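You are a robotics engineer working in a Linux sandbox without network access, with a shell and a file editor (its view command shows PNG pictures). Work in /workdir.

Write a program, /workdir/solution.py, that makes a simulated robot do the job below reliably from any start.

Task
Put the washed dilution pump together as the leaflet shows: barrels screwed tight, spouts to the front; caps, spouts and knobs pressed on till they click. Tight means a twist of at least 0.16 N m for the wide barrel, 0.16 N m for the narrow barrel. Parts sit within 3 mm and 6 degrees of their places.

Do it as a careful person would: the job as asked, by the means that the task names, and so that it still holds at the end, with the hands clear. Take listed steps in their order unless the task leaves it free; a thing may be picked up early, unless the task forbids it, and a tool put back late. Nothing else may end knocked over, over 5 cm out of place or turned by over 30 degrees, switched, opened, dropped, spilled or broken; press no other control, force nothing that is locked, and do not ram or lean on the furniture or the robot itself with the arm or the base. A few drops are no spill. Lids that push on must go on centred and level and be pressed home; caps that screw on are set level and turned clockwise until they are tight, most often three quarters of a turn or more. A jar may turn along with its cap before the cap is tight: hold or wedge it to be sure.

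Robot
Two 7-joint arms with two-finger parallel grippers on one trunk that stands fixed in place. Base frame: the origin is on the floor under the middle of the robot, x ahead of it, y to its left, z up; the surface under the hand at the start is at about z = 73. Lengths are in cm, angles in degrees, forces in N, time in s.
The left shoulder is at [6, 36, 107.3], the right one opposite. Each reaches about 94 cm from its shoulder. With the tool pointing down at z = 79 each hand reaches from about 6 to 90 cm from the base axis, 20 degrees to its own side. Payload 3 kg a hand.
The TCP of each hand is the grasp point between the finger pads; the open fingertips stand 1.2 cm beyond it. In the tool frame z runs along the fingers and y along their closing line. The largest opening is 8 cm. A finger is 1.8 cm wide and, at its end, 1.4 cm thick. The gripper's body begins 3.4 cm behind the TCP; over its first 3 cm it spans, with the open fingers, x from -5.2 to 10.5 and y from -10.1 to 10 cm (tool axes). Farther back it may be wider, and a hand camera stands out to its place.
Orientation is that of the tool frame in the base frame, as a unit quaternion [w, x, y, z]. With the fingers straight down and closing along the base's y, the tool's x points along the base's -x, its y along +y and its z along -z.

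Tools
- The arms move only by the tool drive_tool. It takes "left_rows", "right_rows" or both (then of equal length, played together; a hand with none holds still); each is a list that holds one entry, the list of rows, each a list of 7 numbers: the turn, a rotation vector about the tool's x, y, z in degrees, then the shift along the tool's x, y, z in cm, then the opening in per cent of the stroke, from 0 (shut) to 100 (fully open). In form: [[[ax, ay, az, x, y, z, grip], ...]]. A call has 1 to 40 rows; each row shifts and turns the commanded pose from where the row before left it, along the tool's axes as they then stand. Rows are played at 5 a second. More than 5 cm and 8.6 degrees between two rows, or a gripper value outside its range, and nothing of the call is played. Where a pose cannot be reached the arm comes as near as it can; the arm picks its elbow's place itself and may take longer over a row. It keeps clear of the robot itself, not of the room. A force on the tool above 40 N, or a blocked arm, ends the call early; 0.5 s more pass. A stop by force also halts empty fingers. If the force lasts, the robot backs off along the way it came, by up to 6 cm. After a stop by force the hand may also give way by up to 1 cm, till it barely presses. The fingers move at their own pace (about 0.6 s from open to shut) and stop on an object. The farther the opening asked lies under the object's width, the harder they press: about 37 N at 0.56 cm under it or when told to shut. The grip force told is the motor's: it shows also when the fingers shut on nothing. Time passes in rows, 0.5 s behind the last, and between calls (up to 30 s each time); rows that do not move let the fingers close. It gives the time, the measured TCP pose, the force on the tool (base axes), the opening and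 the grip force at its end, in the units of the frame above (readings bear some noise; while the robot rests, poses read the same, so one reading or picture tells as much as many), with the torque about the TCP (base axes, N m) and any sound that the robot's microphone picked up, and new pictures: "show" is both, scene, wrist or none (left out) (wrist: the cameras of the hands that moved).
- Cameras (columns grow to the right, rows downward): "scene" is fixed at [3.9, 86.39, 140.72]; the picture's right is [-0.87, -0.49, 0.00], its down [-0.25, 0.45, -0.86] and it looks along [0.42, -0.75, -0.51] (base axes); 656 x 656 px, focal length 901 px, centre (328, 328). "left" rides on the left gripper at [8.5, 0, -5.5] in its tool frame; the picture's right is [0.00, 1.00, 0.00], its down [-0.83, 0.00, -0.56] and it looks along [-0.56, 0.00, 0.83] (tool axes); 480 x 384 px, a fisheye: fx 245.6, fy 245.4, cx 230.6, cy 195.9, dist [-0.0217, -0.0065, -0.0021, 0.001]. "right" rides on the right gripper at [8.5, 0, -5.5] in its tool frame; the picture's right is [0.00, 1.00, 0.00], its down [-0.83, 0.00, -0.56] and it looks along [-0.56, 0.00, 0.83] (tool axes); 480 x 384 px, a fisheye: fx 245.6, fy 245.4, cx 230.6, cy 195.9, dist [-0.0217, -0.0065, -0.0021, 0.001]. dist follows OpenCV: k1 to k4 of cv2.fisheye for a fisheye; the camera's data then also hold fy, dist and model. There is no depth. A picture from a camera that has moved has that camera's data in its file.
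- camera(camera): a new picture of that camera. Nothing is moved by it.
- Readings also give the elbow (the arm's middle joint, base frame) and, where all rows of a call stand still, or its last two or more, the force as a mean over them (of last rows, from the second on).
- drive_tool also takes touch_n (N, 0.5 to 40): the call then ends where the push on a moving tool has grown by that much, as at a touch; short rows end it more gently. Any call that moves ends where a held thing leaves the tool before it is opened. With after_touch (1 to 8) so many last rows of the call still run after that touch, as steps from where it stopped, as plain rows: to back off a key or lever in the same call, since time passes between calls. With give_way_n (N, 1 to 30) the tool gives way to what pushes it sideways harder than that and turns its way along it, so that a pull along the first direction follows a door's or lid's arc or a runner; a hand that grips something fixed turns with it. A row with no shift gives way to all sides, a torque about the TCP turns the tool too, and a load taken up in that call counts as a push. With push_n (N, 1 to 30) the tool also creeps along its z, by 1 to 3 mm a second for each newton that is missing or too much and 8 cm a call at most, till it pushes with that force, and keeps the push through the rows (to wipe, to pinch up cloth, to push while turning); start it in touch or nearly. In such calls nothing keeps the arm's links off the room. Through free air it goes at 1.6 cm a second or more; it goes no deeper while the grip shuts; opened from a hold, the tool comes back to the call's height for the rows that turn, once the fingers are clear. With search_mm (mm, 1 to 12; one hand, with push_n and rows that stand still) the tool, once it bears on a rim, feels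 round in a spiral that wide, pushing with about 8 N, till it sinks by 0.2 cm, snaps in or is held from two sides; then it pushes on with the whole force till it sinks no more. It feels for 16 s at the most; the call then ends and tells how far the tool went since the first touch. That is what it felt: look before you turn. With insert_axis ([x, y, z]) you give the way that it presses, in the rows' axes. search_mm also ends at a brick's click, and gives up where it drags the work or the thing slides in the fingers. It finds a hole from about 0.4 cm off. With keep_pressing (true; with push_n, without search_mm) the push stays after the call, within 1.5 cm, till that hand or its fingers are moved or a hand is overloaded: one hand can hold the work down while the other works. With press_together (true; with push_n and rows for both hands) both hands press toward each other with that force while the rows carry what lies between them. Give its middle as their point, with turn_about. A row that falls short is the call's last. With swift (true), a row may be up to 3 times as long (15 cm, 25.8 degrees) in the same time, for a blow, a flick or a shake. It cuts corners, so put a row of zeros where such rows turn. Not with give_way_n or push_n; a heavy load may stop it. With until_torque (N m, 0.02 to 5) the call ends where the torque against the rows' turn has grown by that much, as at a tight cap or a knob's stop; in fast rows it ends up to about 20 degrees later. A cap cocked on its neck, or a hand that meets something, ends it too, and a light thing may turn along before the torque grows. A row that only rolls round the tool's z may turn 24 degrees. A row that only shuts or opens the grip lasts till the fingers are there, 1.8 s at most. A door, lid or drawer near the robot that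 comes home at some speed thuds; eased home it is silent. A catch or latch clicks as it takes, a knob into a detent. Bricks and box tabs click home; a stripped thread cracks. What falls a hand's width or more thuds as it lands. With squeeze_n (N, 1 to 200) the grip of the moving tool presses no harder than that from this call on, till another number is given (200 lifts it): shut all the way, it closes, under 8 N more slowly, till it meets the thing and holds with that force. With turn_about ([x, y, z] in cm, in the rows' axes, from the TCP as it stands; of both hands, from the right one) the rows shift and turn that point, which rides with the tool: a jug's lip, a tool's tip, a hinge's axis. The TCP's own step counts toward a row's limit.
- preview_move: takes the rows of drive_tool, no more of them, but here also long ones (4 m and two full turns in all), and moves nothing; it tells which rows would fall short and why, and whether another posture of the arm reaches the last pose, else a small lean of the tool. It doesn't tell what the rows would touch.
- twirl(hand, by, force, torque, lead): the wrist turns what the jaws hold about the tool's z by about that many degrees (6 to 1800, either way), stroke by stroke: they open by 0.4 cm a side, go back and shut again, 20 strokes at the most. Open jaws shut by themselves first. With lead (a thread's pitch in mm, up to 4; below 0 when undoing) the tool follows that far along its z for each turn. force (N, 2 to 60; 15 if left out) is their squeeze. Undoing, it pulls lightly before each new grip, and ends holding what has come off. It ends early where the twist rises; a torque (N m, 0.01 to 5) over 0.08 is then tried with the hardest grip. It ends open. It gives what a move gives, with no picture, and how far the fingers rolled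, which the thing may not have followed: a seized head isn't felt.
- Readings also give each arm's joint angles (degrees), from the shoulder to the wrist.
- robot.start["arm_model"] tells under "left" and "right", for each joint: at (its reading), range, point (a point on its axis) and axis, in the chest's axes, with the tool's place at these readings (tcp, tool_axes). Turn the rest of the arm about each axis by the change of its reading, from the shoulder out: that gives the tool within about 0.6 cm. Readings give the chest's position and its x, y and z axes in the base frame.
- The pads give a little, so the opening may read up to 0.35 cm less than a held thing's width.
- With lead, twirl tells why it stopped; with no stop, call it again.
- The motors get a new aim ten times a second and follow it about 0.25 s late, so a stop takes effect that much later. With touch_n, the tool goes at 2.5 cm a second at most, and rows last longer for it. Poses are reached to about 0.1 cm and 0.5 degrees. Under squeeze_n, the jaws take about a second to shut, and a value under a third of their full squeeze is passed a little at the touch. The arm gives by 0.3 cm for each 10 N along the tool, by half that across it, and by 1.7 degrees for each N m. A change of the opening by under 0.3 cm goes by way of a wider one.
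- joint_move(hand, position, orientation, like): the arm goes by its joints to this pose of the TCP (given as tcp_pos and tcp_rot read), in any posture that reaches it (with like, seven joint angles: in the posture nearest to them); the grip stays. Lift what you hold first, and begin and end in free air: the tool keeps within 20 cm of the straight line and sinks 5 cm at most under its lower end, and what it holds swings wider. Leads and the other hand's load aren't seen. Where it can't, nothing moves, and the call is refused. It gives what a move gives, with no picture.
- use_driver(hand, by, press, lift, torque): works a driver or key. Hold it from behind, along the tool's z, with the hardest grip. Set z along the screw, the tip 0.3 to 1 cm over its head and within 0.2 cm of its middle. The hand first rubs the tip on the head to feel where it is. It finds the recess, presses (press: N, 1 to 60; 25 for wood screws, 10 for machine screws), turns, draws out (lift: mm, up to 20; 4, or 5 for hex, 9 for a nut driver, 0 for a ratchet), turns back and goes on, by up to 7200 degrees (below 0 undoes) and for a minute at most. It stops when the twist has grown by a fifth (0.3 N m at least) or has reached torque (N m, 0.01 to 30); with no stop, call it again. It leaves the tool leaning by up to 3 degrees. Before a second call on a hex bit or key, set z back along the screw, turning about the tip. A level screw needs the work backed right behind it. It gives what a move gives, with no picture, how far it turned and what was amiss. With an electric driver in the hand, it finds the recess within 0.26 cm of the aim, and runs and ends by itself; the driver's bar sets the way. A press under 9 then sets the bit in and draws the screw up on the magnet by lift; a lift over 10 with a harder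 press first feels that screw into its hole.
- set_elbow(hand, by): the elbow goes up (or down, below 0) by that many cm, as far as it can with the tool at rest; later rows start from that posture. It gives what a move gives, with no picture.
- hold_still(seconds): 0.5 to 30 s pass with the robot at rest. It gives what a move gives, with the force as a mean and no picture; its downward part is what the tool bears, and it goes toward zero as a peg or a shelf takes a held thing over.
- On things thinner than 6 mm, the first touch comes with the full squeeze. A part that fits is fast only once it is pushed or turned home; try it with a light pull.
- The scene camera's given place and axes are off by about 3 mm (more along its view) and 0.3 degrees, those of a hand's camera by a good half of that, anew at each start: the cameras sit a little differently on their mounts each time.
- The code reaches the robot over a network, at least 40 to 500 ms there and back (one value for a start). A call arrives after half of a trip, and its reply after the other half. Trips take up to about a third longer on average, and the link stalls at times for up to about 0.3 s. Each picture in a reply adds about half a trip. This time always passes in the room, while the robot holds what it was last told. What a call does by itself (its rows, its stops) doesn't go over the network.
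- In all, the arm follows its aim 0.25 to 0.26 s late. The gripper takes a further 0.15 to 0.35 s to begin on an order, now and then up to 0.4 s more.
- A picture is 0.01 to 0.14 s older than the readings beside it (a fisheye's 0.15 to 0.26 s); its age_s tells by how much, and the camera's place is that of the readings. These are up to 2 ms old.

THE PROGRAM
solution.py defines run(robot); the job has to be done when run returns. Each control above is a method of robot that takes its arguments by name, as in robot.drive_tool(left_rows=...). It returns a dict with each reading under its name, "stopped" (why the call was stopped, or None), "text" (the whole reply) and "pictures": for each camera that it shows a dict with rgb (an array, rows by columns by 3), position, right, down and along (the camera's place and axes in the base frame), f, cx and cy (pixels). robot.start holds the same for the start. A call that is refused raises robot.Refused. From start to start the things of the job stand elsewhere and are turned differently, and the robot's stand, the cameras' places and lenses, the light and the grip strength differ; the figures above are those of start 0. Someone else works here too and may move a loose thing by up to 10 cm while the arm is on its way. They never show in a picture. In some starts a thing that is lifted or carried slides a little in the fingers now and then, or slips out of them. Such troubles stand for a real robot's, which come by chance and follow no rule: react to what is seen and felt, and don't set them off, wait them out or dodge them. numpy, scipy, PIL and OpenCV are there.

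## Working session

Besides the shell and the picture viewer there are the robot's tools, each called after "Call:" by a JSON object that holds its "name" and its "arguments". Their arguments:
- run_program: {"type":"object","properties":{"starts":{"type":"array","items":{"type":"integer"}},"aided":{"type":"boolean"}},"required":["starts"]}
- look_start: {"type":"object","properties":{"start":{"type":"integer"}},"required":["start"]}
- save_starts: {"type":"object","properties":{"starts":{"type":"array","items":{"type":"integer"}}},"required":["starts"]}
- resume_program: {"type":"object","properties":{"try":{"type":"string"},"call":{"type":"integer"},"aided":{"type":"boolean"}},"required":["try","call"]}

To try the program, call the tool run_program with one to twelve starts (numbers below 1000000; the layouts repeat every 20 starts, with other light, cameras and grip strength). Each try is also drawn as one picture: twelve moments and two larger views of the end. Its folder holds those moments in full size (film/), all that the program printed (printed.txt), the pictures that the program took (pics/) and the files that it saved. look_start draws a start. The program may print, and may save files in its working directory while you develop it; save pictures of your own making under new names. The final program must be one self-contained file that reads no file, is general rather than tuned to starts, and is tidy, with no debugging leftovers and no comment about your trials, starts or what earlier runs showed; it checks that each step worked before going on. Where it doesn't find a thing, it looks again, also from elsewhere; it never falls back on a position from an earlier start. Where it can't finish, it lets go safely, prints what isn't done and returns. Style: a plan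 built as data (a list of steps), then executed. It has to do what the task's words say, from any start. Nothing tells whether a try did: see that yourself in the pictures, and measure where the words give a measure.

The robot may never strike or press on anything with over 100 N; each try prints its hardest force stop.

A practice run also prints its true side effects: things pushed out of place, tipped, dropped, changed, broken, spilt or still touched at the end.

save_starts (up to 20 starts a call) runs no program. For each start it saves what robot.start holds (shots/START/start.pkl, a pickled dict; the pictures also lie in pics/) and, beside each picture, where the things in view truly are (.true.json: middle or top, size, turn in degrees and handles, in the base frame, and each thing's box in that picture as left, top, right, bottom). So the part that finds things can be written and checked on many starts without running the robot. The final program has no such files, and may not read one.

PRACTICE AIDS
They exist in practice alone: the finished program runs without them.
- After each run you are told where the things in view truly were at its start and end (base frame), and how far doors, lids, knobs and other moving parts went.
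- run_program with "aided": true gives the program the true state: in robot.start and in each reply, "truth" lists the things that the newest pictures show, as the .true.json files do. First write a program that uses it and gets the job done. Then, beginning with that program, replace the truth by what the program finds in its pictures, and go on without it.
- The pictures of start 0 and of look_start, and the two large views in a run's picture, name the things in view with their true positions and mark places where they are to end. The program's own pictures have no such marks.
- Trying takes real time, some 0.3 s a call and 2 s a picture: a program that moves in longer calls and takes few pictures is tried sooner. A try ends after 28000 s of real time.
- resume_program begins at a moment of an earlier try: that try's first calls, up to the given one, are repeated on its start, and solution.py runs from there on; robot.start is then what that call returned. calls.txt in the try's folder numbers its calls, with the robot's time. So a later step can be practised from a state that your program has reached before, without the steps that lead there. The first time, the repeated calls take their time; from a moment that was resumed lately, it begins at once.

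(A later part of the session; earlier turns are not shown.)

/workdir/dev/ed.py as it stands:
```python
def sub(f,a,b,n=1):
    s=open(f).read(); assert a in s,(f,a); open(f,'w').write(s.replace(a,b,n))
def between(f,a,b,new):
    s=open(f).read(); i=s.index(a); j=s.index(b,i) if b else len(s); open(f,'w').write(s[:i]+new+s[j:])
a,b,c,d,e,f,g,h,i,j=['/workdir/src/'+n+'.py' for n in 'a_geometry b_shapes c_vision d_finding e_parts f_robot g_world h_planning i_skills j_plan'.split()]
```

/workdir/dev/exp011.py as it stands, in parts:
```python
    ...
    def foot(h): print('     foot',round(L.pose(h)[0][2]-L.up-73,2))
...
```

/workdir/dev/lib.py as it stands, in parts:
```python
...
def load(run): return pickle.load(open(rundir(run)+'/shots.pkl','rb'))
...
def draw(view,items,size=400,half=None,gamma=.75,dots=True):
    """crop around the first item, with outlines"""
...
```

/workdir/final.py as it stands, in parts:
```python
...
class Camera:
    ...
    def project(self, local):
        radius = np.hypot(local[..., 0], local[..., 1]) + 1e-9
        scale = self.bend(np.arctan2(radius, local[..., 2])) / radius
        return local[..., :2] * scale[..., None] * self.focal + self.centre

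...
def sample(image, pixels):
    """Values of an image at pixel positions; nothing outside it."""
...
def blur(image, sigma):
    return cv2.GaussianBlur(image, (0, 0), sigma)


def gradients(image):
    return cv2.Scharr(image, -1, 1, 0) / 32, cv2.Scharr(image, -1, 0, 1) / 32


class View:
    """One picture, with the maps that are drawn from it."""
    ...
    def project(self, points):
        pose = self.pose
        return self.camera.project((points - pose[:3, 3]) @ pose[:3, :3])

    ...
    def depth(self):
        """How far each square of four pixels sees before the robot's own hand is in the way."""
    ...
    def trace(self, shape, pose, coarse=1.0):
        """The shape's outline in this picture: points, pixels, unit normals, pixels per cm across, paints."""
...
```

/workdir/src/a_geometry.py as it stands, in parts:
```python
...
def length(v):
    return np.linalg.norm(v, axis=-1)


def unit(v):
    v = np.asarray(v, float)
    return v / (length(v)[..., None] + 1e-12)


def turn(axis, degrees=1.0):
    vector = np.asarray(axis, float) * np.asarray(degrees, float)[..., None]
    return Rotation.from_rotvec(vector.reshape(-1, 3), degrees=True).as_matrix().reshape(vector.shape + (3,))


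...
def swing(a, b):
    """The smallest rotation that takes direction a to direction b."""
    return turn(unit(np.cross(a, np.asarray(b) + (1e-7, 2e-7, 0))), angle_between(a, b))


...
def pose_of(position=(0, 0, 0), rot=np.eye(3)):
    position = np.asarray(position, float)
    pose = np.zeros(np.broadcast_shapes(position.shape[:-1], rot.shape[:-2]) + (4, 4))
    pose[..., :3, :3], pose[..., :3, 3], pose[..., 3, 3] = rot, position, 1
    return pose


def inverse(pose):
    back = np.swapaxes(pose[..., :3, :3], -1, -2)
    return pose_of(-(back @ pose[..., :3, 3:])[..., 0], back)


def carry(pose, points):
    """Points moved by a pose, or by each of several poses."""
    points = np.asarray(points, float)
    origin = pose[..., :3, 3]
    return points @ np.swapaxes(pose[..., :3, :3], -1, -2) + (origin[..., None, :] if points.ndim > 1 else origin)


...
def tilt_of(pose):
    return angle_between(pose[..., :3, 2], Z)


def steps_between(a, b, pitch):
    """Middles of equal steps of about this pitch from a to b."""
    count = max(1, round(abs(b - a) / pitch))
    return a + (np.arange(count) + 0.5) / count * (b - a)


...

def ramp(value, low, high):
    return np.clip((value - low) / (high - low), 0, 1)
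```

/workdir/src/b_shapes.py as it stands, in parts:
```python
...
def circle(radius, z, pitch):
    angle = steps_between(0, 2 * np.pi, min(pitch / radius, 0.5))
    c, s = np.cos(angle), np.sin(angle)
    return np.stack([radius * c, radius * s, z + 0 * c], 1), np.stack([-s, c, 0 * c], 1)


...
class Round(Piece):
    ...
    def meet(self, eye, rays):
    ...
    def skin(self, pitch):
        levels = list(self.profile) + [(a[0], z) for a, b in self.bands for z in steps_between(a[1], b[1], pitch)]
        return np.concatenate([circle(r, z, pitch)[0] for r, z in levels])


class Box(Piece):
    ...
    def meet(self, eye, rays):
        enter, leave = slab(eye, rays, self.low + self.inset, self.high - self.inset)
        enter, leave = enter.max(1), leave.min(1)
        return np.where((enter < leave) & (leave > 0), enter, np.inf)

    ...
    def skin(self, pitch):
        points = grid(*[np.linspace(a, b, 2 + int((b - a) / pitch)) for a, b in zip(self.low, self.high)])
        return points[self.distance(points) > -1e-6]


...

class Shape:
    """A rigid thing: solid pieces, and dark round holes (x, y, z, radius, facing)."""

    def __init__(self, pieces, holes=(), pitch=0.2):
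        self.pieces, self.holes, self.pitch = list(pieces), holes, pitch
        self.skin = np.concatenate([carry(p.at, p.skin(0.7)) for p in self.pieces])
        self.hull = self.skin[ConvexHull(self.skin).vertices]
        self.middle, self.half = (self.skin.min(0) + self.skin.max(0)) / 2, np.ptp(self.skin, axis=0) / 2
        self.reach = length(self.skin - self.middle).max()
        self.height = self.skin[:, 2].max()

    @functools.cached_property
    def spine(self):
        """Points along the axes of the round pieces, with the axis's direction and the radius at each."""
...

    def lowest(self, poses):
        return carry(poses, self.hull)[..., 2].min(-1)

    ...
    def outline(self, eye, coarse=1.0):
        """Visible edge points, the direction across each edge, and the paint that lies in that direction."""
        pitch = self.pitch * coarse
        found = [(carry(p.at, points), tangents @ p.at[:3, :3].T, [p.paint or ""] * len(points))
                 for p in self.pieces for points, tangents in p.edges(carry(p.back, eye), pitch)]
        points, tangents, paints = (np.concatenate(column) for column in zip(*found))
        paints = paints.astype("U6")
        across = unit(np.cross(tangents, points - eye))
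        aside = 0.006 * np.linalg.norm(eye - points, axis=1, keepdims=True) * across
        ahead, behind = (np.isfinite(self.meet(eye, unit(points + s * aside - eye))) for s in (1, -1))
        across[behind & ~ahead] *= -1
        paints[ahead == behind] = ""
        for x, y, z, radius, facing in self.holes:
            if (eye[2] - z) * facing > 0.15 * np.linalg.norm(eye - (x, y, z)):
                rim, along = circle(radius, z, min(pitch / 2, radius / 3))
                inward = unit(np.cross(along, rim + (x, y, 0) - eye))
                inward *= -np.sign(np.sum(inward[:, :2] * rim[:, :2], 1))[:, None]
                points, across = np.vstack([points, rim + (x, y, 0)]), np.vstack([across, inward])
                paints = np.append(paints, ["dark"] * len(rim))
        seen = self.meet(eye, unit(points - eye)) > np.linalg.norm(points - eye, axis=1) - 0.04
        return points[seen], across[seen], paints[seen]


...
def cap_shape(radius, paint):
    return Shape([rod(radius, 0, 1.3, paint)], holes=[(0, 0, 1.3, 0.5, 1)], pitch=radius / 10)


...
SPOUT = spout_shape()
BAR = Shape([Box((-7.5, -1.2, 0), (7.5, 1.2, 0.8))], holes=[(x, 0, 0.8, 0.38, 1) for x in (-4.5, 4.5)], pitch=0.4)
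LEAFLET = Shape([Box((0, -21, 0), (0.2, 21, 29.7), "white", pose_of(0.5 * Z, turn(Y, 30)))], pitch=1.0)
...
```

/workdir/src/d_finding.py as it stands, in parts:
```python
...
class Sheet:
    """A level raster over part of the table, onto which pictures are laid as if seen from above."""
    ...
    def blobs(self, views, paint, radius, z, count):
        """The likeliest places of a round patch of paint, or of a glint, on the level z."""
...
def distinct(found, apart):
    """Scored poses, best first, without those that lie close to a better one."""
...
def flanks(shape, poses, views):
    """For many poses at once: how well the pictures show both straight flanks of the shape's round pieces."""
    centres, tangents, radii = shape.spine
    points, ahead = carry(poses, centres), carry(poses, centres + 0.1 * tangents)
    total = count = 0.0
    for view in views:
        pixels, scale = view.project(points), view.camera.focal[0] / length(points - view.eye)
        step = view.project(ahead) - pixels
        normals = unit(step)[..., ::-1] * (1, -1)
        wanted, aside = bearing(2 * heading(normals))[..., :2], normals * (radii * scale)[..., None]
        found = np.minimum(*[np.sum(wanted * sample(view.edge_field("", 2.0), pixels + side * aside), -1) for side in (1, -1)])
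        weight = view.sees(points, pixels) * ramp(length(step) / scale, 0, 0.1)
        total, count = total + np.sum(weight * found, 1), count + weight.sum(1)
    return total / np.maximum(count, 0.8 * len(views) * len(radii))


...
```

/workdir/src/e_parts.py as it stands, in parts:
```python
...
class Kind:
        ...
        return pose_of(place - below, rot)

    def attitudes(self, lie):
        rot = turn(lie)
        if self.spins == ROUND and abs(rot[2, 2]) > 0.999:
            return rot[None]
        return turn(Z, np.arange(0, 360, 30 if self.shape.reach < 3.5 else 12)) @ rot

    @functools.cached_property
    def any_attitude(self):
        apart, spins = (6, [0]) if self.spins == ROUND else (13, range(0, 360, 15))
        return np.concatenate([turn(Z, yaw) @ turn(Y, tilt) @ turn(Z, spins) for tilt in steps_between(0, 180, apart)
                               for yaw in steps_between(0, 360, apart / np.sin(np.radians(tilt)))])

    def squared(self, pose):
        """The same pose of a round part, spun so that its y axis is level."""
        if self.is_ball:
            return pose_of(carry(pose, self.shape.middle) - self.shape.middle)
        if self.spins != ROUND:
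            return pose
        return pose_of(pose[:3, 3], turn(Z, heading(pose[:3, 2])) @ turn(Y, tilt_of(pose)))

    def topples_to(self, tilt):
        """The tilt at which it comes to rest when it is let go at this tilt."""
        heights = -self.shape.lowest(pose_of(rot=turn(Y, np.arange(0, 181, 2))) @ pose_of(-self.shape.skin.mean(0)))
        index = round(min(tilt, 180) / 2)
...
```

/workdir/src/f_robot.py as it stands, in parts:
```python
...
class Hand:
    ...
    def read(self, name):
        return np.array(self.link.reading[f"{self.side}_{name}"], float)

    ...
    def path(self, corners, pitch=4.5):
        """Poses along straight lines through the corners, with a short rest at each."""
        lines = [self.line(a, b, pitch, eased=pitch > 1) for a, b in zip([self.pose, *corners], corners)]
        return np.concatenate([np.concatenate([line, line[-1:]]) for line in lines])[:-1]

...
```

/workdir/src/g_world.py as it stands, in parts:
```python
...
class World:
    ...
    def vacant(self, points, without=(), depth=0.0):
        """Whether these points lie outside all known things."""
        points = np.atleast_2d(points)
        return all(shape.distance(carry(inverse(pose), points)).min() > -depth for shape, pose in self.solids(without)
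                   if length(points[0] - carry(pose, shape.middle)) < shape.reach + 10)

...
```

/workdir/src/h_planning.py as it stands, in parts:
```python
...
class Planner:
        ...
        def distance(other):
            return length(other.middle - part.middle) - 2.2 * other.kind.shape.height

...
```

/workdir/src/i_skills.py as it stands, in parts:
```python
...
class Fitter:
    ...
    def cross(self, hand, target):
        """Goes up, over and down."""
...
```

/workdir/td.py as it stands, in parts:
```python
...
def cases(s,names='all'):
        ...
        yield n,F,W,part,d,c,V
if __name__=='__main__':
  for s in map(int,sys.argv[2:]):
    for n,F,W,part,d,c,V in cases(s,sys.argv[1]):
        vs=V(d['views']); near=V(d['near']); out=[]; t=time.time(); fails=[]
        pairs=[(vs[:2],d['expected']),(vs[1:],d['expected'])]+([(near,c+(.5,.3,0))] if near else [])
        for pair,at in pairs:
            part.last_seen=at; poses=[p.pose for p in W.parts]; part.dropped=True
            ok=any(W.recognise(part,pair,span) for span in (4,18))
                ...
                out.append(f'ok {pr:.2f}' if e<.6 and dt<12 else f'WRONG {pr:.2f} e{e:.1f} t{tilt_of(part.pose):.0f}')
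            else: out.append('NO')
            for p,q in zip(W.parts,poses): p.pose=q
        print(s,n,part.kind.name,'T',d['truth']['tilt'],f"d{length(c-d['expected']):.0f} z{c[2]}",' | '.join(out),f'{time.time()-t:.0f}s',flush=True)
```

```bash
cd /workdir && python3 - <<'E'
exec(open('/workdir/dev/ed.py').read())
sub(d,'''    points, ahead = carry(poses, centres), carry(poses, centres + 0.1 * tangents)
    total = count = 0.0
''','''    points, ahead = carry(poses, centres), carry(poses, centres + 0.1 * tangents)
    total = count = np.zeros(len(poses))
''')
sub(d,"np.maximum(count, 0.8 * len(views) * len(radii))","np.maximum(count, 0.8 * len(radii) * max(len(views), 2))")
s=open('/workdir/td.py').read()
s=s.replace("            else: out.append('NO')\n","            else: out.append('NO')\n            if not out[-1].startswith('ok'): pickle.dump((s,n,[v.shot for v in pair],part.pose),open(f'v/fail_{s}_{n}_{len(out)}.pkl','wb'))\n")
s=s.replace("        vs=V(d['views']); near=V(d['near']);","        vs=V(d['views']); near=V(d['near'])\n        for v,sh in zip(vs+near,d['views']+d['near']): v.shot=sh\n        for f in glob.glob(f'v/fail_{s}_{n}_*'): os.remove(f)\n        pass;")
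open('/workdir/td.py','w').write(s)
E
cat > tf.py <<'E'
# draws failures: tf.py pattern
from td import *
ims=[]
for f in sorted(sum([glob.glob(f'v/fail_{a}*.pkl') for a in sys.argv[1:]],[]))[:12]:
    s,n,idx,pose=pickle.load(open(f,'rb'))
    for m,F,W,part,d,c,V in cases(s):
        if m==n:
            for v in V(idx)[-1:]:
                k=part.kind.shape; p=v.project(c); half=max(30,(k.reach+2)*245/length(c-v.eye)); size=330; z=size/2/half
                M=np.array([[z,0,size/2-z*p[0]],[0,z,size/2-z*p[1]]]); im=cv2.warpAffine(v.pixels[...,::-1].copy(),M,(size,size),flags=cv2.INTER_CUBIC); im=(255*(im/255.)**.75).astype(np.uint8)
                if pose is not None:
                    if length(carry(pose,k.middle)-c)>k.reach+1: im[-120:,-120:]=draw(v,[(k,pose)],120)
                    else:
                        for u in v.trace(k,pose)[1]: q=M@[*u,1]; cv2.circle(im,(int(q[0]*16),int(q[1]*16)),14,(255,0,255),-1,cv2.LINE_AA,4)
                cv2.putText(im,f[7:-4]+' '+part.kind.name+f" {d['truth']['tilt']}",(2,14),0,.5,(0,255,255),1); ims.append(im)
            break
ims=(ims+[ims[0]*0]*12)[:-(-len(ims)//4)*4]
cv2.imwrite('v/a.png',np.vstack([np.hstack(ims[i:i+4]) for i in range(0,len(ims),4)]))
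E
export OMP_NUM_THREADS=1; (python3 td.py all 102 105 106 109 > o1.txt 2>&1 &); python3 td.py all 111 112 114 119 > o2.txt 2>&1; sleep 1; cat o1.txt o2.txt | wc -l
```

```text
Still running in the background as job /tmp/bash_jobs.1000/84e9cdbf1c76 (pid 7341).
```

```bash
cd /workdir && cat o1.txt o2.txt | grep -E "NO|WRONG|Error|line" | sort -k3,4; cat o1.txt o2.txt | wc -l; python3 tf.py 102 105
```

```text
119 8 blue cage T 58 d5 z74.4 WRONG 0.54 e0.5 t129 | ok 0.63 | ok 0.65 4s
105 7 blue cap T 155 d6 z74.8 WRONG 0.55 e0.2 t19 | ok 0.44 | WRONG 0.75 e0.1 t24 5s
112 7 blue cap T 18 d6 z79.5 NO | NO 11s
102 5 handle bar T 40 d2 z74.9 WRONG 0.38 e3.1 t2 | WRONG 0.37 e1.7 t3 5s
105 6 handle bar T 45 d3 z74.9 WRONG 0.39 e0.6 t4 | WRONG 0.51 e0.3 t3 5s
112 6 handle bar T 90 d2 z74.2 WRONG 0.50 e0.5 t2 | WRONG 0.42 e0.6 t2 3s
114 6 handle bar T 180 d10 z74.2 WRONG 0.68 e0.2 t6 | WRONG 0.72 e0.1 t1 | WRONG 0.83 e0.1 t1 9s
119 6 handle bar T 7 d3 z75.1 WRONG 0.39 e7.9 t13 | WRONG 0.41 e1.2 t1 5s
111 11 knob T 83 d5 z74.0 ok 0.62 | WRONG 0.80 e0.1 t7 | ok 0.59 7s
114 11 knob T 180 d21 z73.9 NO | NO | ok 0.85 11s
111 5 narrow plunger T 88 d8 z74.3 ok 0.57 | NO | ok 0.55 57s
109 8 orange cap T 154 d6 z74.4 ok 0.83 | WRONG 0.66 e0.2 t169 | WRONG 0.73 e0.2 t166 6s
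102 11 small ball T 42 d12 z74.4 ok 0.49 | WRONG 0.44 e10.7 t0 | ok 0.89 8s
106 13 small ball T 11 d2 z73.6 WRONG 0.52 e0.7 t0 | WRONG 0.79 e0.8 t0 2s
102 2 spout T 90 d14 z73.5 ok 0.42 | WRONG 0.38 e11.4 t124 | WRONG 0.43 e0.6 t77 91s
105 2 spout T 17 d1 z77.2 ok 0.57 | WRONG 0.42 e0.5 t5 25s
109 3 spout T 90 d5 z78.5 WRONG 0.49 e8.1 t4 | WRONG 0.54 e8.1 t68 | WRONG 0.42 e8.4 t98 23s
111 3 spout T 23 d1 z77.0 ok 0.66 | WRONG 0.41 e0.6 t17 38s
112 3 spout T 113 d3 z74.5 WRONG 0.49 e3.4 t97 | ok 0.68 28s
114 3 spout T 65 d3 z74.7 WRONG 0.67 e23.5 t84 | WRONG 0.49 e20.4 t43 55s
102 0 wide barrel T 0 d3 z78.0 WRONG 0.52 e15.4 t4 | WRONG 0.47 e15.8 t1 | WRONG 0.40 e17.2 t91 105s
105 0 wide barrel T 18 d1 z77.9 WRONG 0.41 e0.8 t1 | ok 0.56 8s
109 0 wide barrel T 13 d1 z77.8 WRONG 0.38 e2.4 t18 | ok 0.53 9s
119 0 wide barrel T 97 d7 z76.7 ok 0.73 | ok 0.70 | WRONG 0.42 e17.1 t19 18s
111 4 wide plunger T 1 d5 z80.4 WRONG 0.51 e6.3 t109 | NO | ok 0.57 74s
105
```

View /workdir/v/a.png

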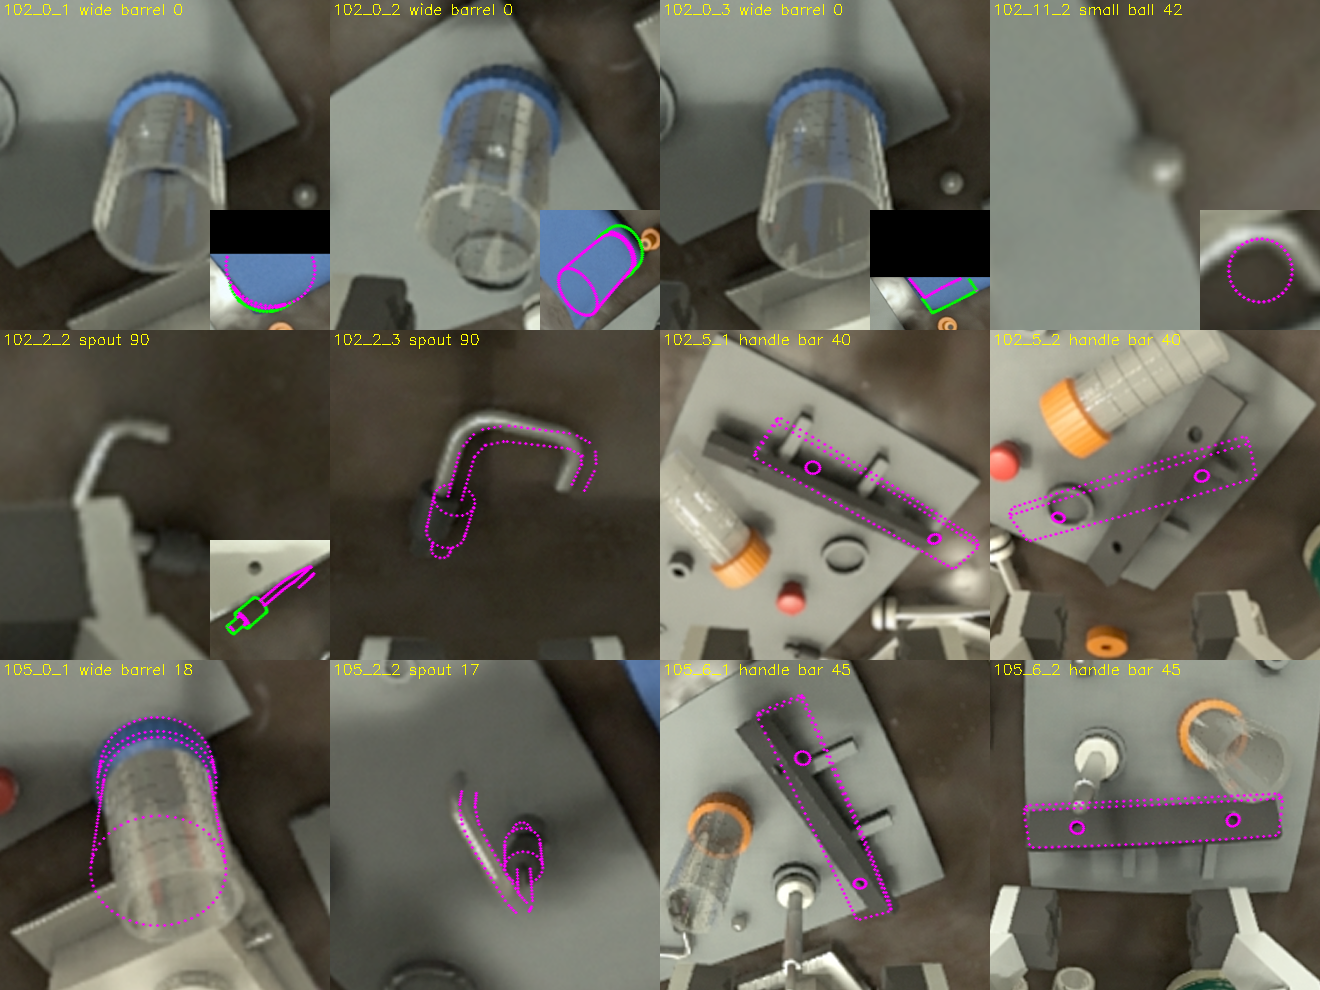

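```bash
cd /workdir && cat > t3.py <<'E'
from td import *
ims=[]
for s,ns in ((105,(7,8)),(106,(6,7)),(109,(8,)),(112,(7,)),(114,(6,3))):
  for n,F,W,part,d,c,V in cases(s):
    if n in ns:
        for v in V((d['views']+d['near'])[-2:])[-1 if n in(7,) and s==106 else -2:]:
            k=part.kind.shape; p=v.project(c); half=(k.reach+.8)*245/length(c-v.eye); size=270; z=size/2/half
            M=np.array([[z,0,size/2-z*p[0]],[0,z,size/2-z*p[1]]]); im=cv2.warpAffine(v.pixels[...,::-1].copy(),M,(size,size),flags=cv2.INTER_CUBIC); im=(255*(im/255.)**.75).astype(np.uint8)
            cv2.putText(im,f"{s} {part.kind.name} {d['truth']['tilt']}",(2,14),0,.5,(0,255,255),1); ims.append(im)
ims=(ims+[ims[0]*0]*12)[:15]
cv2.imwrite('v/a.png',np.vstack([np.hstack(ims[i:i+5]) for i in range(0,15,5)]))
E
python3 t3.py
```

```text
(no output)
```

View /workdir/v/a.png

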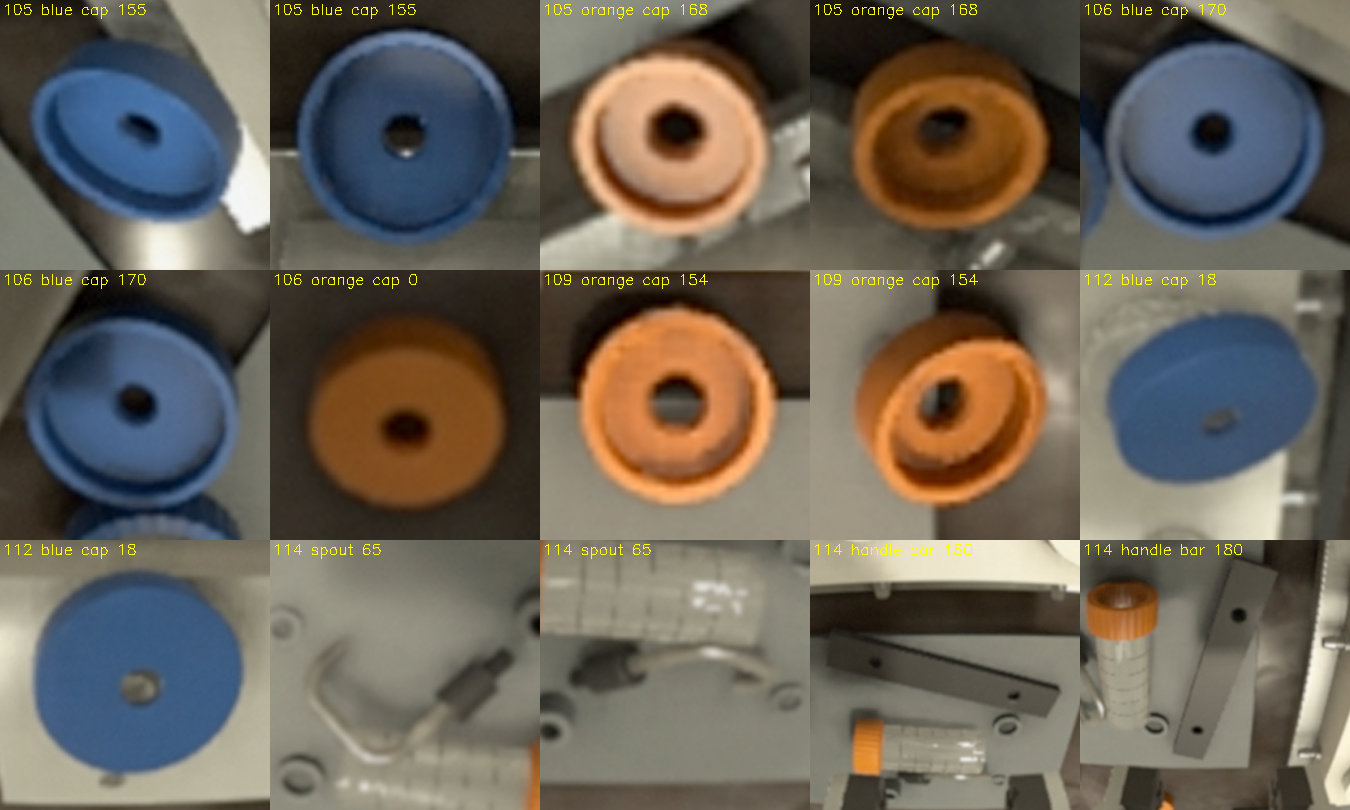

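```bash
cd /workdir && rm -rf /tmp/src_bak4 && cp -r src /tmp/src_bak4 && python3 - <<'E'
exec(open('/workdir/dev/ed.py').read())
between(b,'class Shape:','        self.skin = np.conc','''class Shape:
    """A rigid thing: solid pieces, dark round holes (x, y, z, radius, facing), and a hollow (radius, depth) in its foot."""

    def __init__(self, pieces, holes=(), hollow=None, pitch=0.2):
        self.pieces, self.holes, self.hollow, self.pitch = list(pieces), holes, hollow, pitch
''')
between(b,'    @functools.cached_property\n    def spine','    def lowest','''    @functools.cached_property
    def sketches(self):
        """Directions all round, and for each a thinned outline: points, directions across, and whether paint lies there."""
        directions = all_round(12)
        outlines = [self.outline(self.middle + 25 * direction, 2.0) for direction in directions]
        picks = [np.linspace(0, len(points) - 1, 60).astype(int) for points, _, _ in outlines]
        points, across, paints = (np.array([values[pick] for values, pick in zip(column, picks)]) for column in zip(*outlines))
        return cKDTree(directions), np.float32(points), np.float32(across), paints == self.paint

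''')
sub(b,'''        self.height = self.skin[:, 2].max()
''','''        self.height = self.skin[:, 2].max()
        self.paint = next((piece.paint for piece in self.pieces if piece.paint), None)
''')
between(b,'        for x, y, z, radius, facing in self.holes:','\n\ndef rod','''        sunken = np.zeros(len(points), bool)
        for x, y, z, radius, facing, paint in [(*hole, "dark") for hole in self.holes] + self.hollow_rims():
            if (eye[2] - z) * facing > 0.15 * np.linalg.norm(eye - (x, y, z)):
                rim, along = circle(radius, z, min(pitch / 2, radius / 3) if paint else pitch)
                inward = unit(np.cross(along, rim + (x, y, 0) - eye))
                inward *= -np.sign(np.sum(inward[:, :2] * rim[:, :2], 1))[:, None]
                points, across = np.vstack([points, rim + (x, y, 0)]), np.vstack([across, inward])
                paints, sunken = np.append(paints, [paint] * len(rim)), np.append(sunken, [facing < 0 < z] * len(rim))
        seen = self.meet(eye, unit(points - eye)) > np.linalg.norm(points - eye, axis=1) - 0.04
        if sunken.any():
            mouth = points + (eye - points) * points[:, 2:] / (points[:, 2:] - eye[2])
            seen |= sunken & (length(mouth) < self.hollow[0])
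        return points[seen], across[seen], paints[seen]

    def hollow_rims(self):
        return [(0, 0, z, self.hollow[0], -1, "") for z in (0, self.hollow[1])] if self.hollow else []
''')
sub(b,'''    return Shape([rod(radius, 0, 1.3, paint)], holes=[(0, 0, 1.3, 0.5, 1)], pitch=radius / 10)''',
'''    return Shape([rod(radius, 0, 1.3, paint)], [(0, 0, 1.3, 0.5, 1), (0, 0, 0.8, 0.5, -1)], (radius - 0.28, 0.8), radius / 10)''')
sub(b,'holes=[(x, 0, 0.8, 0.38, 1) for x in (-4.5, 4.5)], pitch=0.4)','pitch=0.4,\n            holes=[(x, 0, z, 0.38, facing) for x in (-4.5, 4.5) for z, facing in ((0, -1), (0.8, 1))])')
sub(a,'def ramp(','''def all_round(apart):
    """Directions in all of space, about so many degrees apart."""
    return np.concatenate([turn(Z, steps_between(0, 360, apart / np.sin(np.radians(tilt)))) @ turn(Y, tilt) @ Z
                           for tilt in steps_between(0, 180, apart)])


def ramp(''')
E
cat > dev/new.py <<'E'
@functools.lru_cache(maxsize=14)
def thin_edges(self):
    gx, gy = np.array(gradients(self.rgb)) / (blur(self.rgb.mean(2), 2) + 15)[..., None]
    xx, yy, xy = (gx * gx).mean(2), (gy * gy).mean(2), (gx * gy).mean(2)
    power, angle = xx + yy, np.arctan2(2 * xy, xx - yy) / 2
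    here, step = np.dstack(np.indices(power.shape)[::-1]), np.dstack([np.cos(angle), np.sin(angle)])
    crest = (power >= sample(power, here + step)) & (power > sample(power, here - step))
    return np.dstack([xx - yy, 2 * xy, power]) * (crest / (power + FLOOR ** 2) / np.abs(step).max(2))[..., None]
FLOOR=0.025
View.thin_edges=thin_edges
@functools.lru_cache(maxsize=24)
def line_field(self, name, sigma):
    edges = self.thin_edges()
    slope = np.dstack(gradients(blur(self.paint(name or 'white'), 1.0)))
    field = np.dstack([edges[..., :2], slope * (edges[..., 2] / np.hypot(length(slope), 0.015))[..., None]])
    field = blur(np.float32(field), sigma) * 2.5 * sigma
    pairs = field.reshape(*field.shape[:2], 2, 2)
    return (pairs / np.maximum(length(pairs), 1)[..., None]).reshape(field.shape)
View.line_field=line_field

def glance(shape, poses, views, sigma, detail=False):
    """For many poses at once: how well the pictures' edges bear out the shape's outline."""
    directions, points, across, painted = shape.sketches
    total = count = np.zeros(len(poses)); per=[]
    for view in views:
        local = inverse(view.pose) @ poses
        nearest = directions.query(unit(inverse(local)[:, :3, 3] - shape.middle))[1]
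        local = np.float32(local)
        rots = np.swapaxes(local[:, :3, :3], 1, 2)
        spots, out = points[nearest] @ rots + local[:, None, :3, 3], across[nearest] @ rots
        far, pixels = length(spots), view.camera.project(spots)
        nx, ny = (out[..., k] - out[..., 2] * spots[..., k] / (far + spots[..., 2]) for k in (0, 1))
        a, b, c, d = np.moveaxis(sample(view.line_field(shape.paint, sigma), pixels), -1, 0)
        agree = np.where(painted[nearest] & SIGNED(shape), c * nx + d * ny, a * (nx * nx - ny * ny) + b * 2 * nx * ny)
        column, row = np.moveaxis(np.clip(np.rint(pixels), 0, view.camera.size - 1).astype(int) // 2, -1, 0)
        seen = far < view.depth[row, column]
        total, count = total + np.mean(agree * seen, 1), count + np.maximum(seen.mean(1), 0.7); per.append((agree,seen))
    return per if detail else total / np.maximum(count, 1e-6)
SIGNED=lambda shape: shape is not SPOUT

def anneal(shape, poses, views, cost, rng=np.random.default_rng(0)):
    """Lets many rough poses climb onto the edges, dropping the poorer ones on the way; gives the best."""
    for sigma, count, tries in ((2.5, 400, 16), (2.5, 200, 16), (1.7, 120, 24), (1.7, 60, 24), (1.0, 30, 40), (1.0, 15, 40)):
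        scores = np.concatenate([glance(shape, some, views, sigma) - cost(some) for some in np.array_split(poses, len(poses) // 2000 + 1)])
        order = np.argsort(-scores)[:8 * count]
        marks = carry(poses[order], shape.middle + np.eye(4, 3, -1)[[0,3] if ROUNDS[shape] else [0,1,3]] * shape.reach).reshape(len(order), -1)
        poses = poses[order[np.sort(np.unique(np.rint(marks / 0.6), axis=0, return_index=True)[1])[:count]]]
        size = 0.12 * sigma * rng.random((len(poses), tries, 1)) * (np.arange(tries) > 0)[:, None]
        pivots = shape.skin[rng.integers(len(shape.skin), size=size.shape[:2])]
        rots = turn(size * rng.normal(size=pivots.shape) * 60 / np.maximum(np.sort(shape.half)[-1], 1))
        trials = poses[:, None] @ pose_of(pivots + size * rng.normal(size=pivots.shape), rots) @ pose_of(-pivots)
        flat = trials.reshape(-1, 4, 4)
        scores = (glance(shape, flat, views, sigma) - cost(flat)).reshape(len(poses), tries)
        poses = trials[np.arange(len(poses)), scores.argmax(1)]
    return poses[np.argsort(-scores.max(1))]
KINDS=[v for v in list(globals().values()) if isinstance(v,Kind)]
ROUNDS={k.shape:k.spins==ROUND for k in KINDS}
def attitudes(apart,spins=(0,)):
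    return (swing(Z, all_round(apart))[:, None] @ turn(Z, spins)).reshape(-1, 3, 3)
def flat(*rots,pitch=7): return (turn(Z,np.arange(0,360,pitch))[:,None]@np.array(rots)).reshape(-1,3,3)
MARKS={}
for k in KINDS:
    p,r,h=k.mark
    if k.is_ball: MARKS[k]=[(p,r,pose_of(-h*Z)[None])]
    elif k.spins==ROUND: MARKS[k]=[(p,r,pose_of(rot=attitudes(7 if k.is_long else 18))@pose_of(-h*Z))]
MARKS[SPOUT_KIND]=[('dark',.75,pose_of(rot=attitudes(14,np.arange(0,360,18)))@pose_of(-2*Z)),
  ('white',.3,(pose_of(rot=flat(turn(X,90),turn(X,-90),pitch=10))[:,None]@pose_of(-np.array([(0,0,4),(0,0,5),(.3,0,6),(1.2,0,6.3),(2.1,0,6.3),(3,0,6.3),(3.95,0,6),(4.25,0,5)]))).reshape(-1,4,4))]
rolls=[turn(Y,p)@turn(X,r) for r in (0,30,55,90,-55,-30) for p in (0,9,-9)]
MARKS[BAR_KIND]=[('dark',.4,pose_of(rot=flat(*rolls,pitch=4))@pose_of((-4.5,0,-.8))),
  ('dark',.9,(pose_of(rot=flat(*rolls[::3],pitch=5))[:,None]@pose_of([(-x,0,-.4) for x in (.6,1.8,3,4.2,5.4,6.6)])).reshape(-1,4,4))]
def rummage2(kind, sheet, views, floor, allowed, cost, clues=24):
    guesses=[]
    for paint,radius,poses in MARKS[kind]:
        heights=-kind.shape.lowest(poses)
        levels=np.arange(heights.min(),min(heights.max(),5)+1.6,.6)
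        spots=[(score,pose_of((*place,z))) for z in floor+levels for score,place in sheet.blobs(views,paint,radius,z,60)]
        spots=distinct([item for item in spots if allowed(item[1][:3,3])],.7)[:clues*(4 if kind.is_ball else 1)]
        for _,spot in spots:
            guesses.append(spot@poses[np.abs(spot[2,3]-heights-floor-.8)<1.5])
    if not guesses or not sum(map(len,guesses)): return []
    return anneal(kind.shape,np.concatenate(guesses),views,cost)
def search(W,kind,centre,span,views):
    extent=span+max(0,kind.shape.reach-2.5); sheet=Sheet(centre-extent,centre+extent,.125 if extent<7 else .25)
    near_base=BASE.distance(carry(inverse(W.base),centre[None]))[0]<span
    def cost(poses):
        gap=kind.shape.lowest(poses)-W.table
        return .3*(-gap-.1).clip(0)
    out=[]
    for raised in (0,5)[:1+int(near_base)]:
        def allowed(spot): return W.vacant(spot,depth=0) and (not raised or BASE.distance(carry(inverse(W.base),(spot*(1,1,0)+(W.table+3)*Z)[None]))[0]<2)
        for pose in rummage2(kind,sheet,views,W.table+raised,allowed,cost)[:8]:
            pose=fit(kind.shape,pose,views,(.3,.3,.3,5,5,5),windows=(2,1.5,1.5))
            out.append((float(glance(kind.shape,pose[None],views,1.0)[0]),pose))
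    return sorted(out,key=lambda a:-a[0])
E
cat > te.py <<'E'
from td import *
exec(compile(open('/workdir/dev/new.py').read(),'new','exec'))
for s in map(int,sys.argv[2:]):
    for n,F,W,part,d,c,V in cases(s,sys.argv[1]):
        vs=V(d['views']); near=V(d['near']); out=[]; t=time.time(); k=part.kind
        for v,sh in zip(vs+near,d['views']+d['near']): v.shot=sh
        for f in glob.glob(f'v/fail_{s}_{n}_*'): os.remove(f)
        keep=[]
        for pair,at in [(vs[:2],d['expected']),(vs[1:],d['expected'])]+([(near,c+(.5,.3,0))] if near else []):
            found=search(W,k,at,10 if length(at-c)<9 else 18,pair)
            def good(p):
                T=d['truth']['tilt']; tl=tilt_of(p)
                dt=0 if k.is_ball else min(abs(tl-T),abs(180-tl-T)) if k is BAR_KIND else abs(tl-T)
                return length(carry(p,k.shape.middle)-c)<.5 and dt<10
            g=[f for f in found if good(f[1])]; b=[f for f in found if not good(f[1])]; far=[f for f in b if length(carry(f[1],k.shape.middle)-c)>2.5]
            out.append(('ok ' if g and g[0] is found[0] else 'BAD ')+' '.join(f'{x[0][0]:.2f}' if x else '-' for x in (g,b,far)))
            keep.append(([v.shot for v in pair],[(f[1],good(f[1])) for f in found]))
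            if not out[-1].startswith('ok'): pickle.dump((s,n,[v.shot for v in pair],found[0][1] if found else None),open(f'v/fail_{s}_{n}_{len(out)}.pkl','wb'))
        pickle.dump(keep,open(f'v/cand_{s}_{n}.pkl','wb'))
        print(s,n,k.name,'T',d['truth']['tilt'],f"d{length(c-d['expected']):.0f} z{c[2]}",' | '.join(out),f'{time.time()-t:.0f}s',flush=True)
E
export OMP_NUM_THREADS=1; (timeout 400 python3 te.py spout,bar 102 105 109 > o1.txt 2>&1 &); timeout 400 python3 te.py spout,bar 111 112 114 119 > o2.txt 2>&1; cat o1.txt o2.txt
```

```text
102 0 wide barrel T 0 d3 z78.0 ok 0.47 0.42 0.42 | BAD - 0.37 0.37 | ok 0.63 0.32 0.32 5s
102 1 narrow barrel T 93 d10 z75.5 ok 0.65 0.54 0.26 | ok 0.49 0.44 0.44 | ok 0.56 0.42 0.30 6s
102 2 spout T 90 d14 z73.5 ok 0.53 0.49 0.34 | ok 0.49 0.38 0.38 | ok 0.48 0.41 - 16s
102 3 spout T 90 d3 z74.0 ok 0.60 0.33 0.33 | ok 0.51 0.30 0.30 11s
102 5 handle bar T 40 d2 z74.9 ok 0.62 0.52 - | ok 0.64 0.52 0.52 7s
105 0 wide barrel T 18 d1 z77.9 BAD - 0.32 0.29 | BAD - 0.37 0.37 2s
105 1 narrow barrel T 0 d1 z78.0 ok 0.65 0.51 - | ok 0.62 0.37 - 2s
105 2 spout T 17 d1 z77.2 ok 0.60 0.51 0.37 | ok 0.58 0.41 - 6s
105 3 spout T 90 d3 z74.3 BAD 0.46 0.49 0.49 | ok 0.48 0.41 0.33 12s
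105 6 handle bar T 45 d3 z74.9 ok 0.62 0.46 0.46 | ok 0.58 0.48 0.38 11s
109 0 wide barrel T 13 d1 z77.8 BAD - 0.40 0.27 | BAD - 0.37 0.37 3s
109 1 narrow barrel T 0 d0 z78.0 ok 0.57 0.48 0.48 | ok 0.59 0.44 0.44 2s
109 2 spout T 93 d5 z74.0 ok 0.50 0.47 0.47 | ok 0.54 0.47 0.33 | ok 0.54 0.47 - 13s
109 3 spout T 90 d5 z78.5 ok 0.53 0.49 0.43 | ok 0.58 0.58 0.58 | ok 0.58 0.51 0.40 16s
109 6 handle bar T 0 d1 z75.2 ok 0.64 0.48 0.47 | ok 0.66 0.54 0.54 6s
111 0 wide barrel T 0 d0 z78.0 BAD - 0.35 0.29 | BAD - 0.50 0.28 3s
111 1 narrow barrel T 90 d10 z75.2 ok 0.52 0.43 0.41 | ok 0.53 0.52 0.23 | ok 0.48 0.38 0.38 7s
111 2 spout T 4 d0 z77.2 ok 0.49 - - | ok 0.50 0.46 - 7s
111 3 spout T 23 d1 z77.0 ok 0.55 0.44 0.44 | BAD 0.45 0.48 0.45 6s
111 6 handle bar T 0 d3 z75.2 ok 0.63 0.40 - | ok 0.66 0.42 0.38 7s
112 0 wide barrel T 0 d0 z78.0 ok 0.40 0.37 0.37 | BAD - 0.42 0.40 2s
112 1 narrow barrel T 0 d4 z78.0 ok 0.58 0.46 - | ok 0.63 0.43 - | ok 0.57 0.33 0.25 3s
112 2 spout T 82 d5 z74.4 ok 0.49 0.48 0.48 | ok 0.45 0.38 0.38 | ok 0.58 0.46 0.43 13s
112 3 spout T 113 d3 z74.5 ok 0.54 0.49 0.44 | ok 0.52 0.39 0.37 11s
112 6 handle bar T 90 d2 z74.2 ok 0.62 0.53 0.41 | BAD - 0.51 0.43 11s
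114 0 wide barrel T 0 d1 z78.0 ok 0.57 0.38 0.32 | BAD - 0.37 0.36 2s
114 1 narrow barrel T 93 d6 z75.5 ok 0.57 - - | ok 0.53 - - | ok 0.56 0.44 - 3s
114 2 spout T 91 d4 z74.4 ok 0.54 - - | ok 0.52 0.44 - | ok 0.61 - - 9s
114 3 spout T 65 d3 z74.7 BAD - 0.33 0.33 | BAD - 0.31 0.31 5s
114 6 handle bar T 180 d10 z74.2 BAD - 0.43 0.43 | BAD - 0.47 0.47 | ok 0.70 0.46 0.38 17s
119 0 wide barrel T 97 d7 z76.7 ok 0.59 0.47 0.29 | ok 0.59 0.41 0.21 | BAD - 0.42 0.16 4s
119 1 narrow barrel T 0 d0 z78.0 ok 0.42 0.40 0.34 | BAD - 0.43 0.26 2s
119 2 spout T 3 d0 z77.2 BAD - 0.34 0.34 | ok 0.51 0.45 0.34 6s
119 3 spout T 3 d0 z77.2 ok 0.53 0.45 0.41 | ok 0.48 - - 6s
119 6 handle bar T 7 d3 z75.1 ok 0.59 0.44 0.43 | ok 0.65 0.43 0.43 11s
```

```bash
cd /workdir && cat > tg.py <<'E'
# draws the best false (or true) hits: tg.py names true/false min
from td import *
exec(compile(open('/workdir/dev/new.py').read(),'new','exec'))
L=[]
for s in (102,105,106,109,111,112,114,119):
    for n,F,W,part,d,c,V in cases(s,sys.argv[1]):
        if not os.path.exists(f'v/cand_{s}_{n}.pkl'): continue
        for idx,found in pickle.load(open(f'v/cand_{s}_{n}.pkl','rb')):
            vs=V(idx); k=part.kind.shape
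            f=[p for p,g in found if (g if sys.argv[2]=='true' else length(carry(p,k.middle)-c)>2.5)]
            if f:
                sc=glance(k,f[0][None],vs,1.0)[0]; im=np.hstack([draw(v,[(k,f[0])],220) for v in vs]); cv2.putText(im,f'{s} {n} {sc:.2f}',(2,14),0,.5,(0,255,255),1); L.append((sc,im))
L=[im for _,im in sorted(L,key=lambda a:a[0]*(1 if sys.argv[2]=='true' else -1))[:12]]
cv2.imwrite('v/a.png',np.vstack([np.hstack(L[i:i+3]) for i in range(0,12,3)]))
E
OMP_NUM_THREADS=1 python3 tg.py spout,handle false
```

```text
(no output)
```

View /workdir/v/a.png

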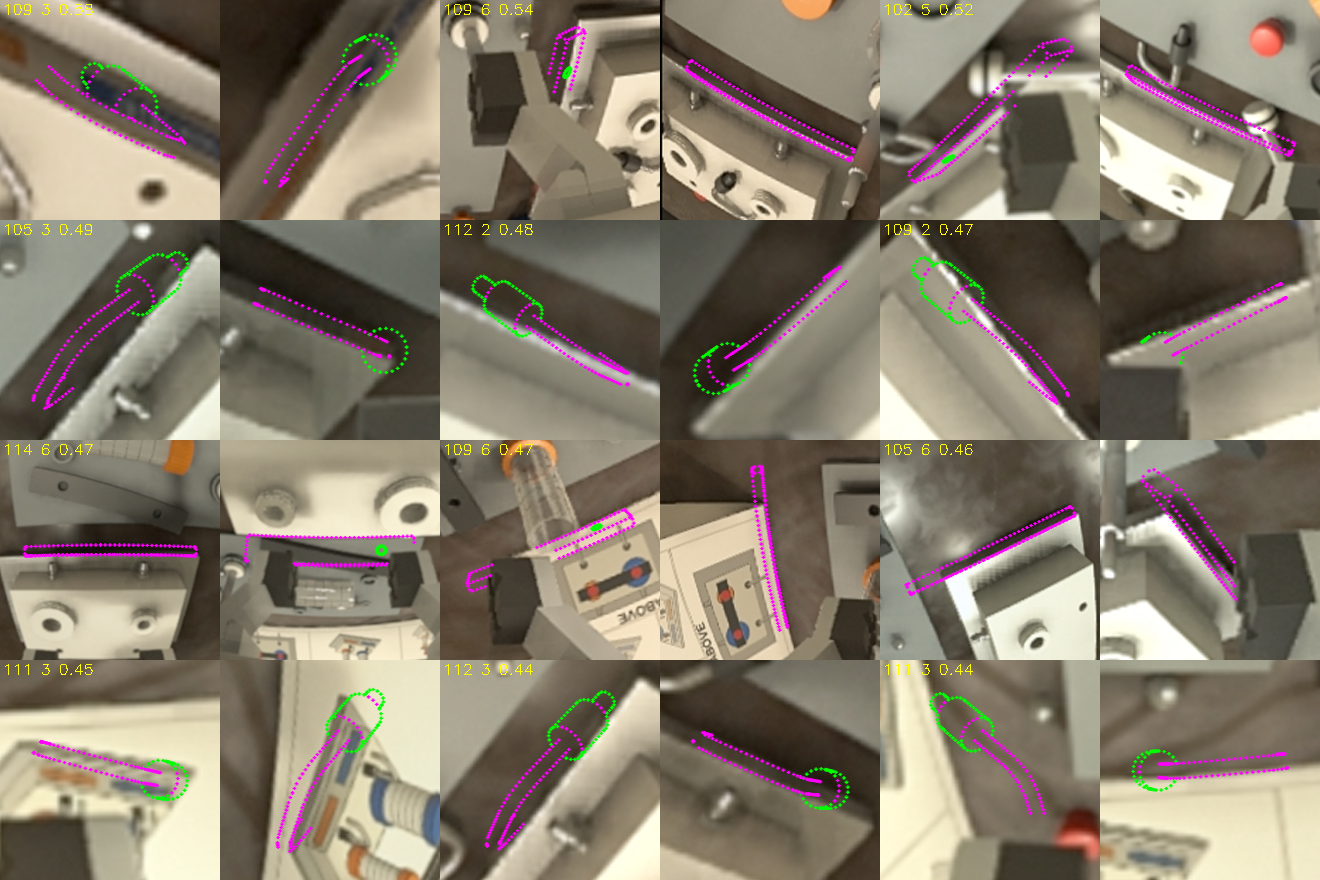

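```bash
cd /workdir && python3 - <<'E'
exec(open('/workdir/dev/ed.py').read())
n='/workdir/dev/new.py'
between(n,'        agree = np.where','SIGNED=lambda','''        cosine, sine = nx * nx - ny * ny, 2 * nx * ny
        agree = np.where(painted[nearest] & SIGNED(shape), c * nx + d * ny, a * cosine + b * sine)
        weight = 1 / np.maximum(1 + OPT['bal'] * sum(part * part.mean(1, keepdims=True) for part in (cosine, sine)), OPT['min'])
        weight /= weight.sum(1, keepdims=True)
        column, row = np.moveaxis(np.clip(np.rint(pixels), 0, view.camera.size - 1).astype(int) // 2, -1, 0)
        weight *= far < view.depth[row, column]
        total, count = total + np.sum(agree * weight, 1), count + np.maximum(weight.sum(1), 0.7); per.append((agree,weight))
    return per if detail else total / np.maximum(count, 1e-6)
OPT=dict(bal=2,min=.35)
''')
E
cat > th.py <<'E'
# score variants on stored candidates
from td import *
exec(compile(open('/workdir/dev/new.py').read(),'new','exec'))
D=[]
for s in (102,105,106,109,111,112,114,119):
    for n,F,W,part,d,c,V in cases(s,sys.argv[1]):
        if not os.path.exists(f'v/cand_{s}_{n}.pkl'): continue
        for idx,found in pickle.load(open(f'v/cand_{s}_{n}.pkl','rb')):
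            k=part.kind.shape; D.append((part.kind,V(idx),np.array([p for p,g in found]),np.array([2 if g else 0 if length(carry(p,k.middle)-c)>2.5 else 1 for p,g in found]),W.solids()+W.mats,W.leaflet))
def report(name,f):
    R={}
    for k,vs,P,lab,solids,leaf in D:
        if not len(P): continue
        sc=f(k,P,vs,solids,leaf); r=R.setdefault(k.name,([],[],[]))
        for j in range(3):
            if (lab==j).any(): r[j].append(sc[lab==j].max())
        if (lab==2).any() and (lab==1).any(): r[1][-1]-=r[2][-1]
        elif (lab==1).any(): r[1].pop()
    for k,(far,near,good) in R.items():
        print(f'{name:14}{k:14} true',np.percentile(good,(0,10,50)),'far',np.percentile(far or [0],(50,90,100)),'near-true',np.percentile(near or [0],(50,90,100)))
if __name__=='__main__':
  for bal,mn in ((0,1),(1,.35),(2,.5),(2,.3)):
    OPT.update(bal=bal,min=mn); report(f'bal{bal} {mn}',lambda k,P,vs,*a: glance(k.shape,P,vs,1.0))
E
OMP_NUM_THREADS=1 python3 th.py spout,bar
```

```text
bal0 1        wide barrel    true [0.4  0.44 0.58] far [0.32 0.39 0.42] near-true [-0.18 -0.13 -0.11]
bal0 1        narrow barrel  true [0.42 0.49 0.57] far [0.34 0.44 0.48] near-true [-0.12 -0.01 -0.  ]
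bal0 1        spout          true [0.45 0.48 0.53] far [0.38 0.48 0.58] near-true [-0.07 -0.04  0.03]
bal0 1        handle bar     true [0.58 0.59 0.63] far [0.43 0.51 0.54] near-true [-0.16 -0.1  -0.09]
bal1 0.35     wide barrel    true [0.4  0.44 0.57] far [0.31 0.36 0.39] near-true [-0.17 -0.14 -0.12]
bal1 0.35     narrow barrel  true [0.42 0.48 0.57] far [0.33 0.46 0.48] near-true [-0.14 -0.01  0.  ]
bal1 0.35     spout          true [0.37 0.47 0.52] far [0.35 0.4  0.45] near-true [-0.07 -0.04  0.06]
bal1 0.35     handle bar     true [0.51 0.53 0.61] far [0.35 0.42 0.45] near-true [-0.15 -0.09 -0.08]
bal2 0.5      wide barrel    true [0.4  0.44 0.57] far [0.3  0.34 0.36] near-true [-0.15 -0.14 -0.14]
bal2 0.5      narrow barrel  true [0.43 0.49 0.58] far [0.31 0.48 0.49] near-true [-0.15 -0.01  0.01]
bal2 0.5      spout          true [0.35 0.46 0.51] far [0.33 0.38 0.46] near-true [-0.07 -0.04  0.06]
bal2 0.5      handle bar     true [0.47 0.51 0.61] far [0.33 0.4  0.45] near-true [-0.15 -0.1  -0.06]
bal2 0.3      wide barrel    true [0.4  0.44 0.57] far [0.3  0.34 0.36] near-true [-0.15 -0.14 -0.14]
bal2 0.3      narrow barrel  true [0.43 0.49 0.59] far [0.31 0.49 0.49] near-true [-0.15 -0.01  0.02]
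bal2 0.3      spout          true [0.3  0.46 0.51] far [0.33 0.4  0.48] near-true [-0.07 -0.04  0.07]
bal2 0.3      handle bar     true [0.45 0.48 0.6 ] far [0.29 0.38 0.41] near-true [-0.14 -0.1  -0.05]
```

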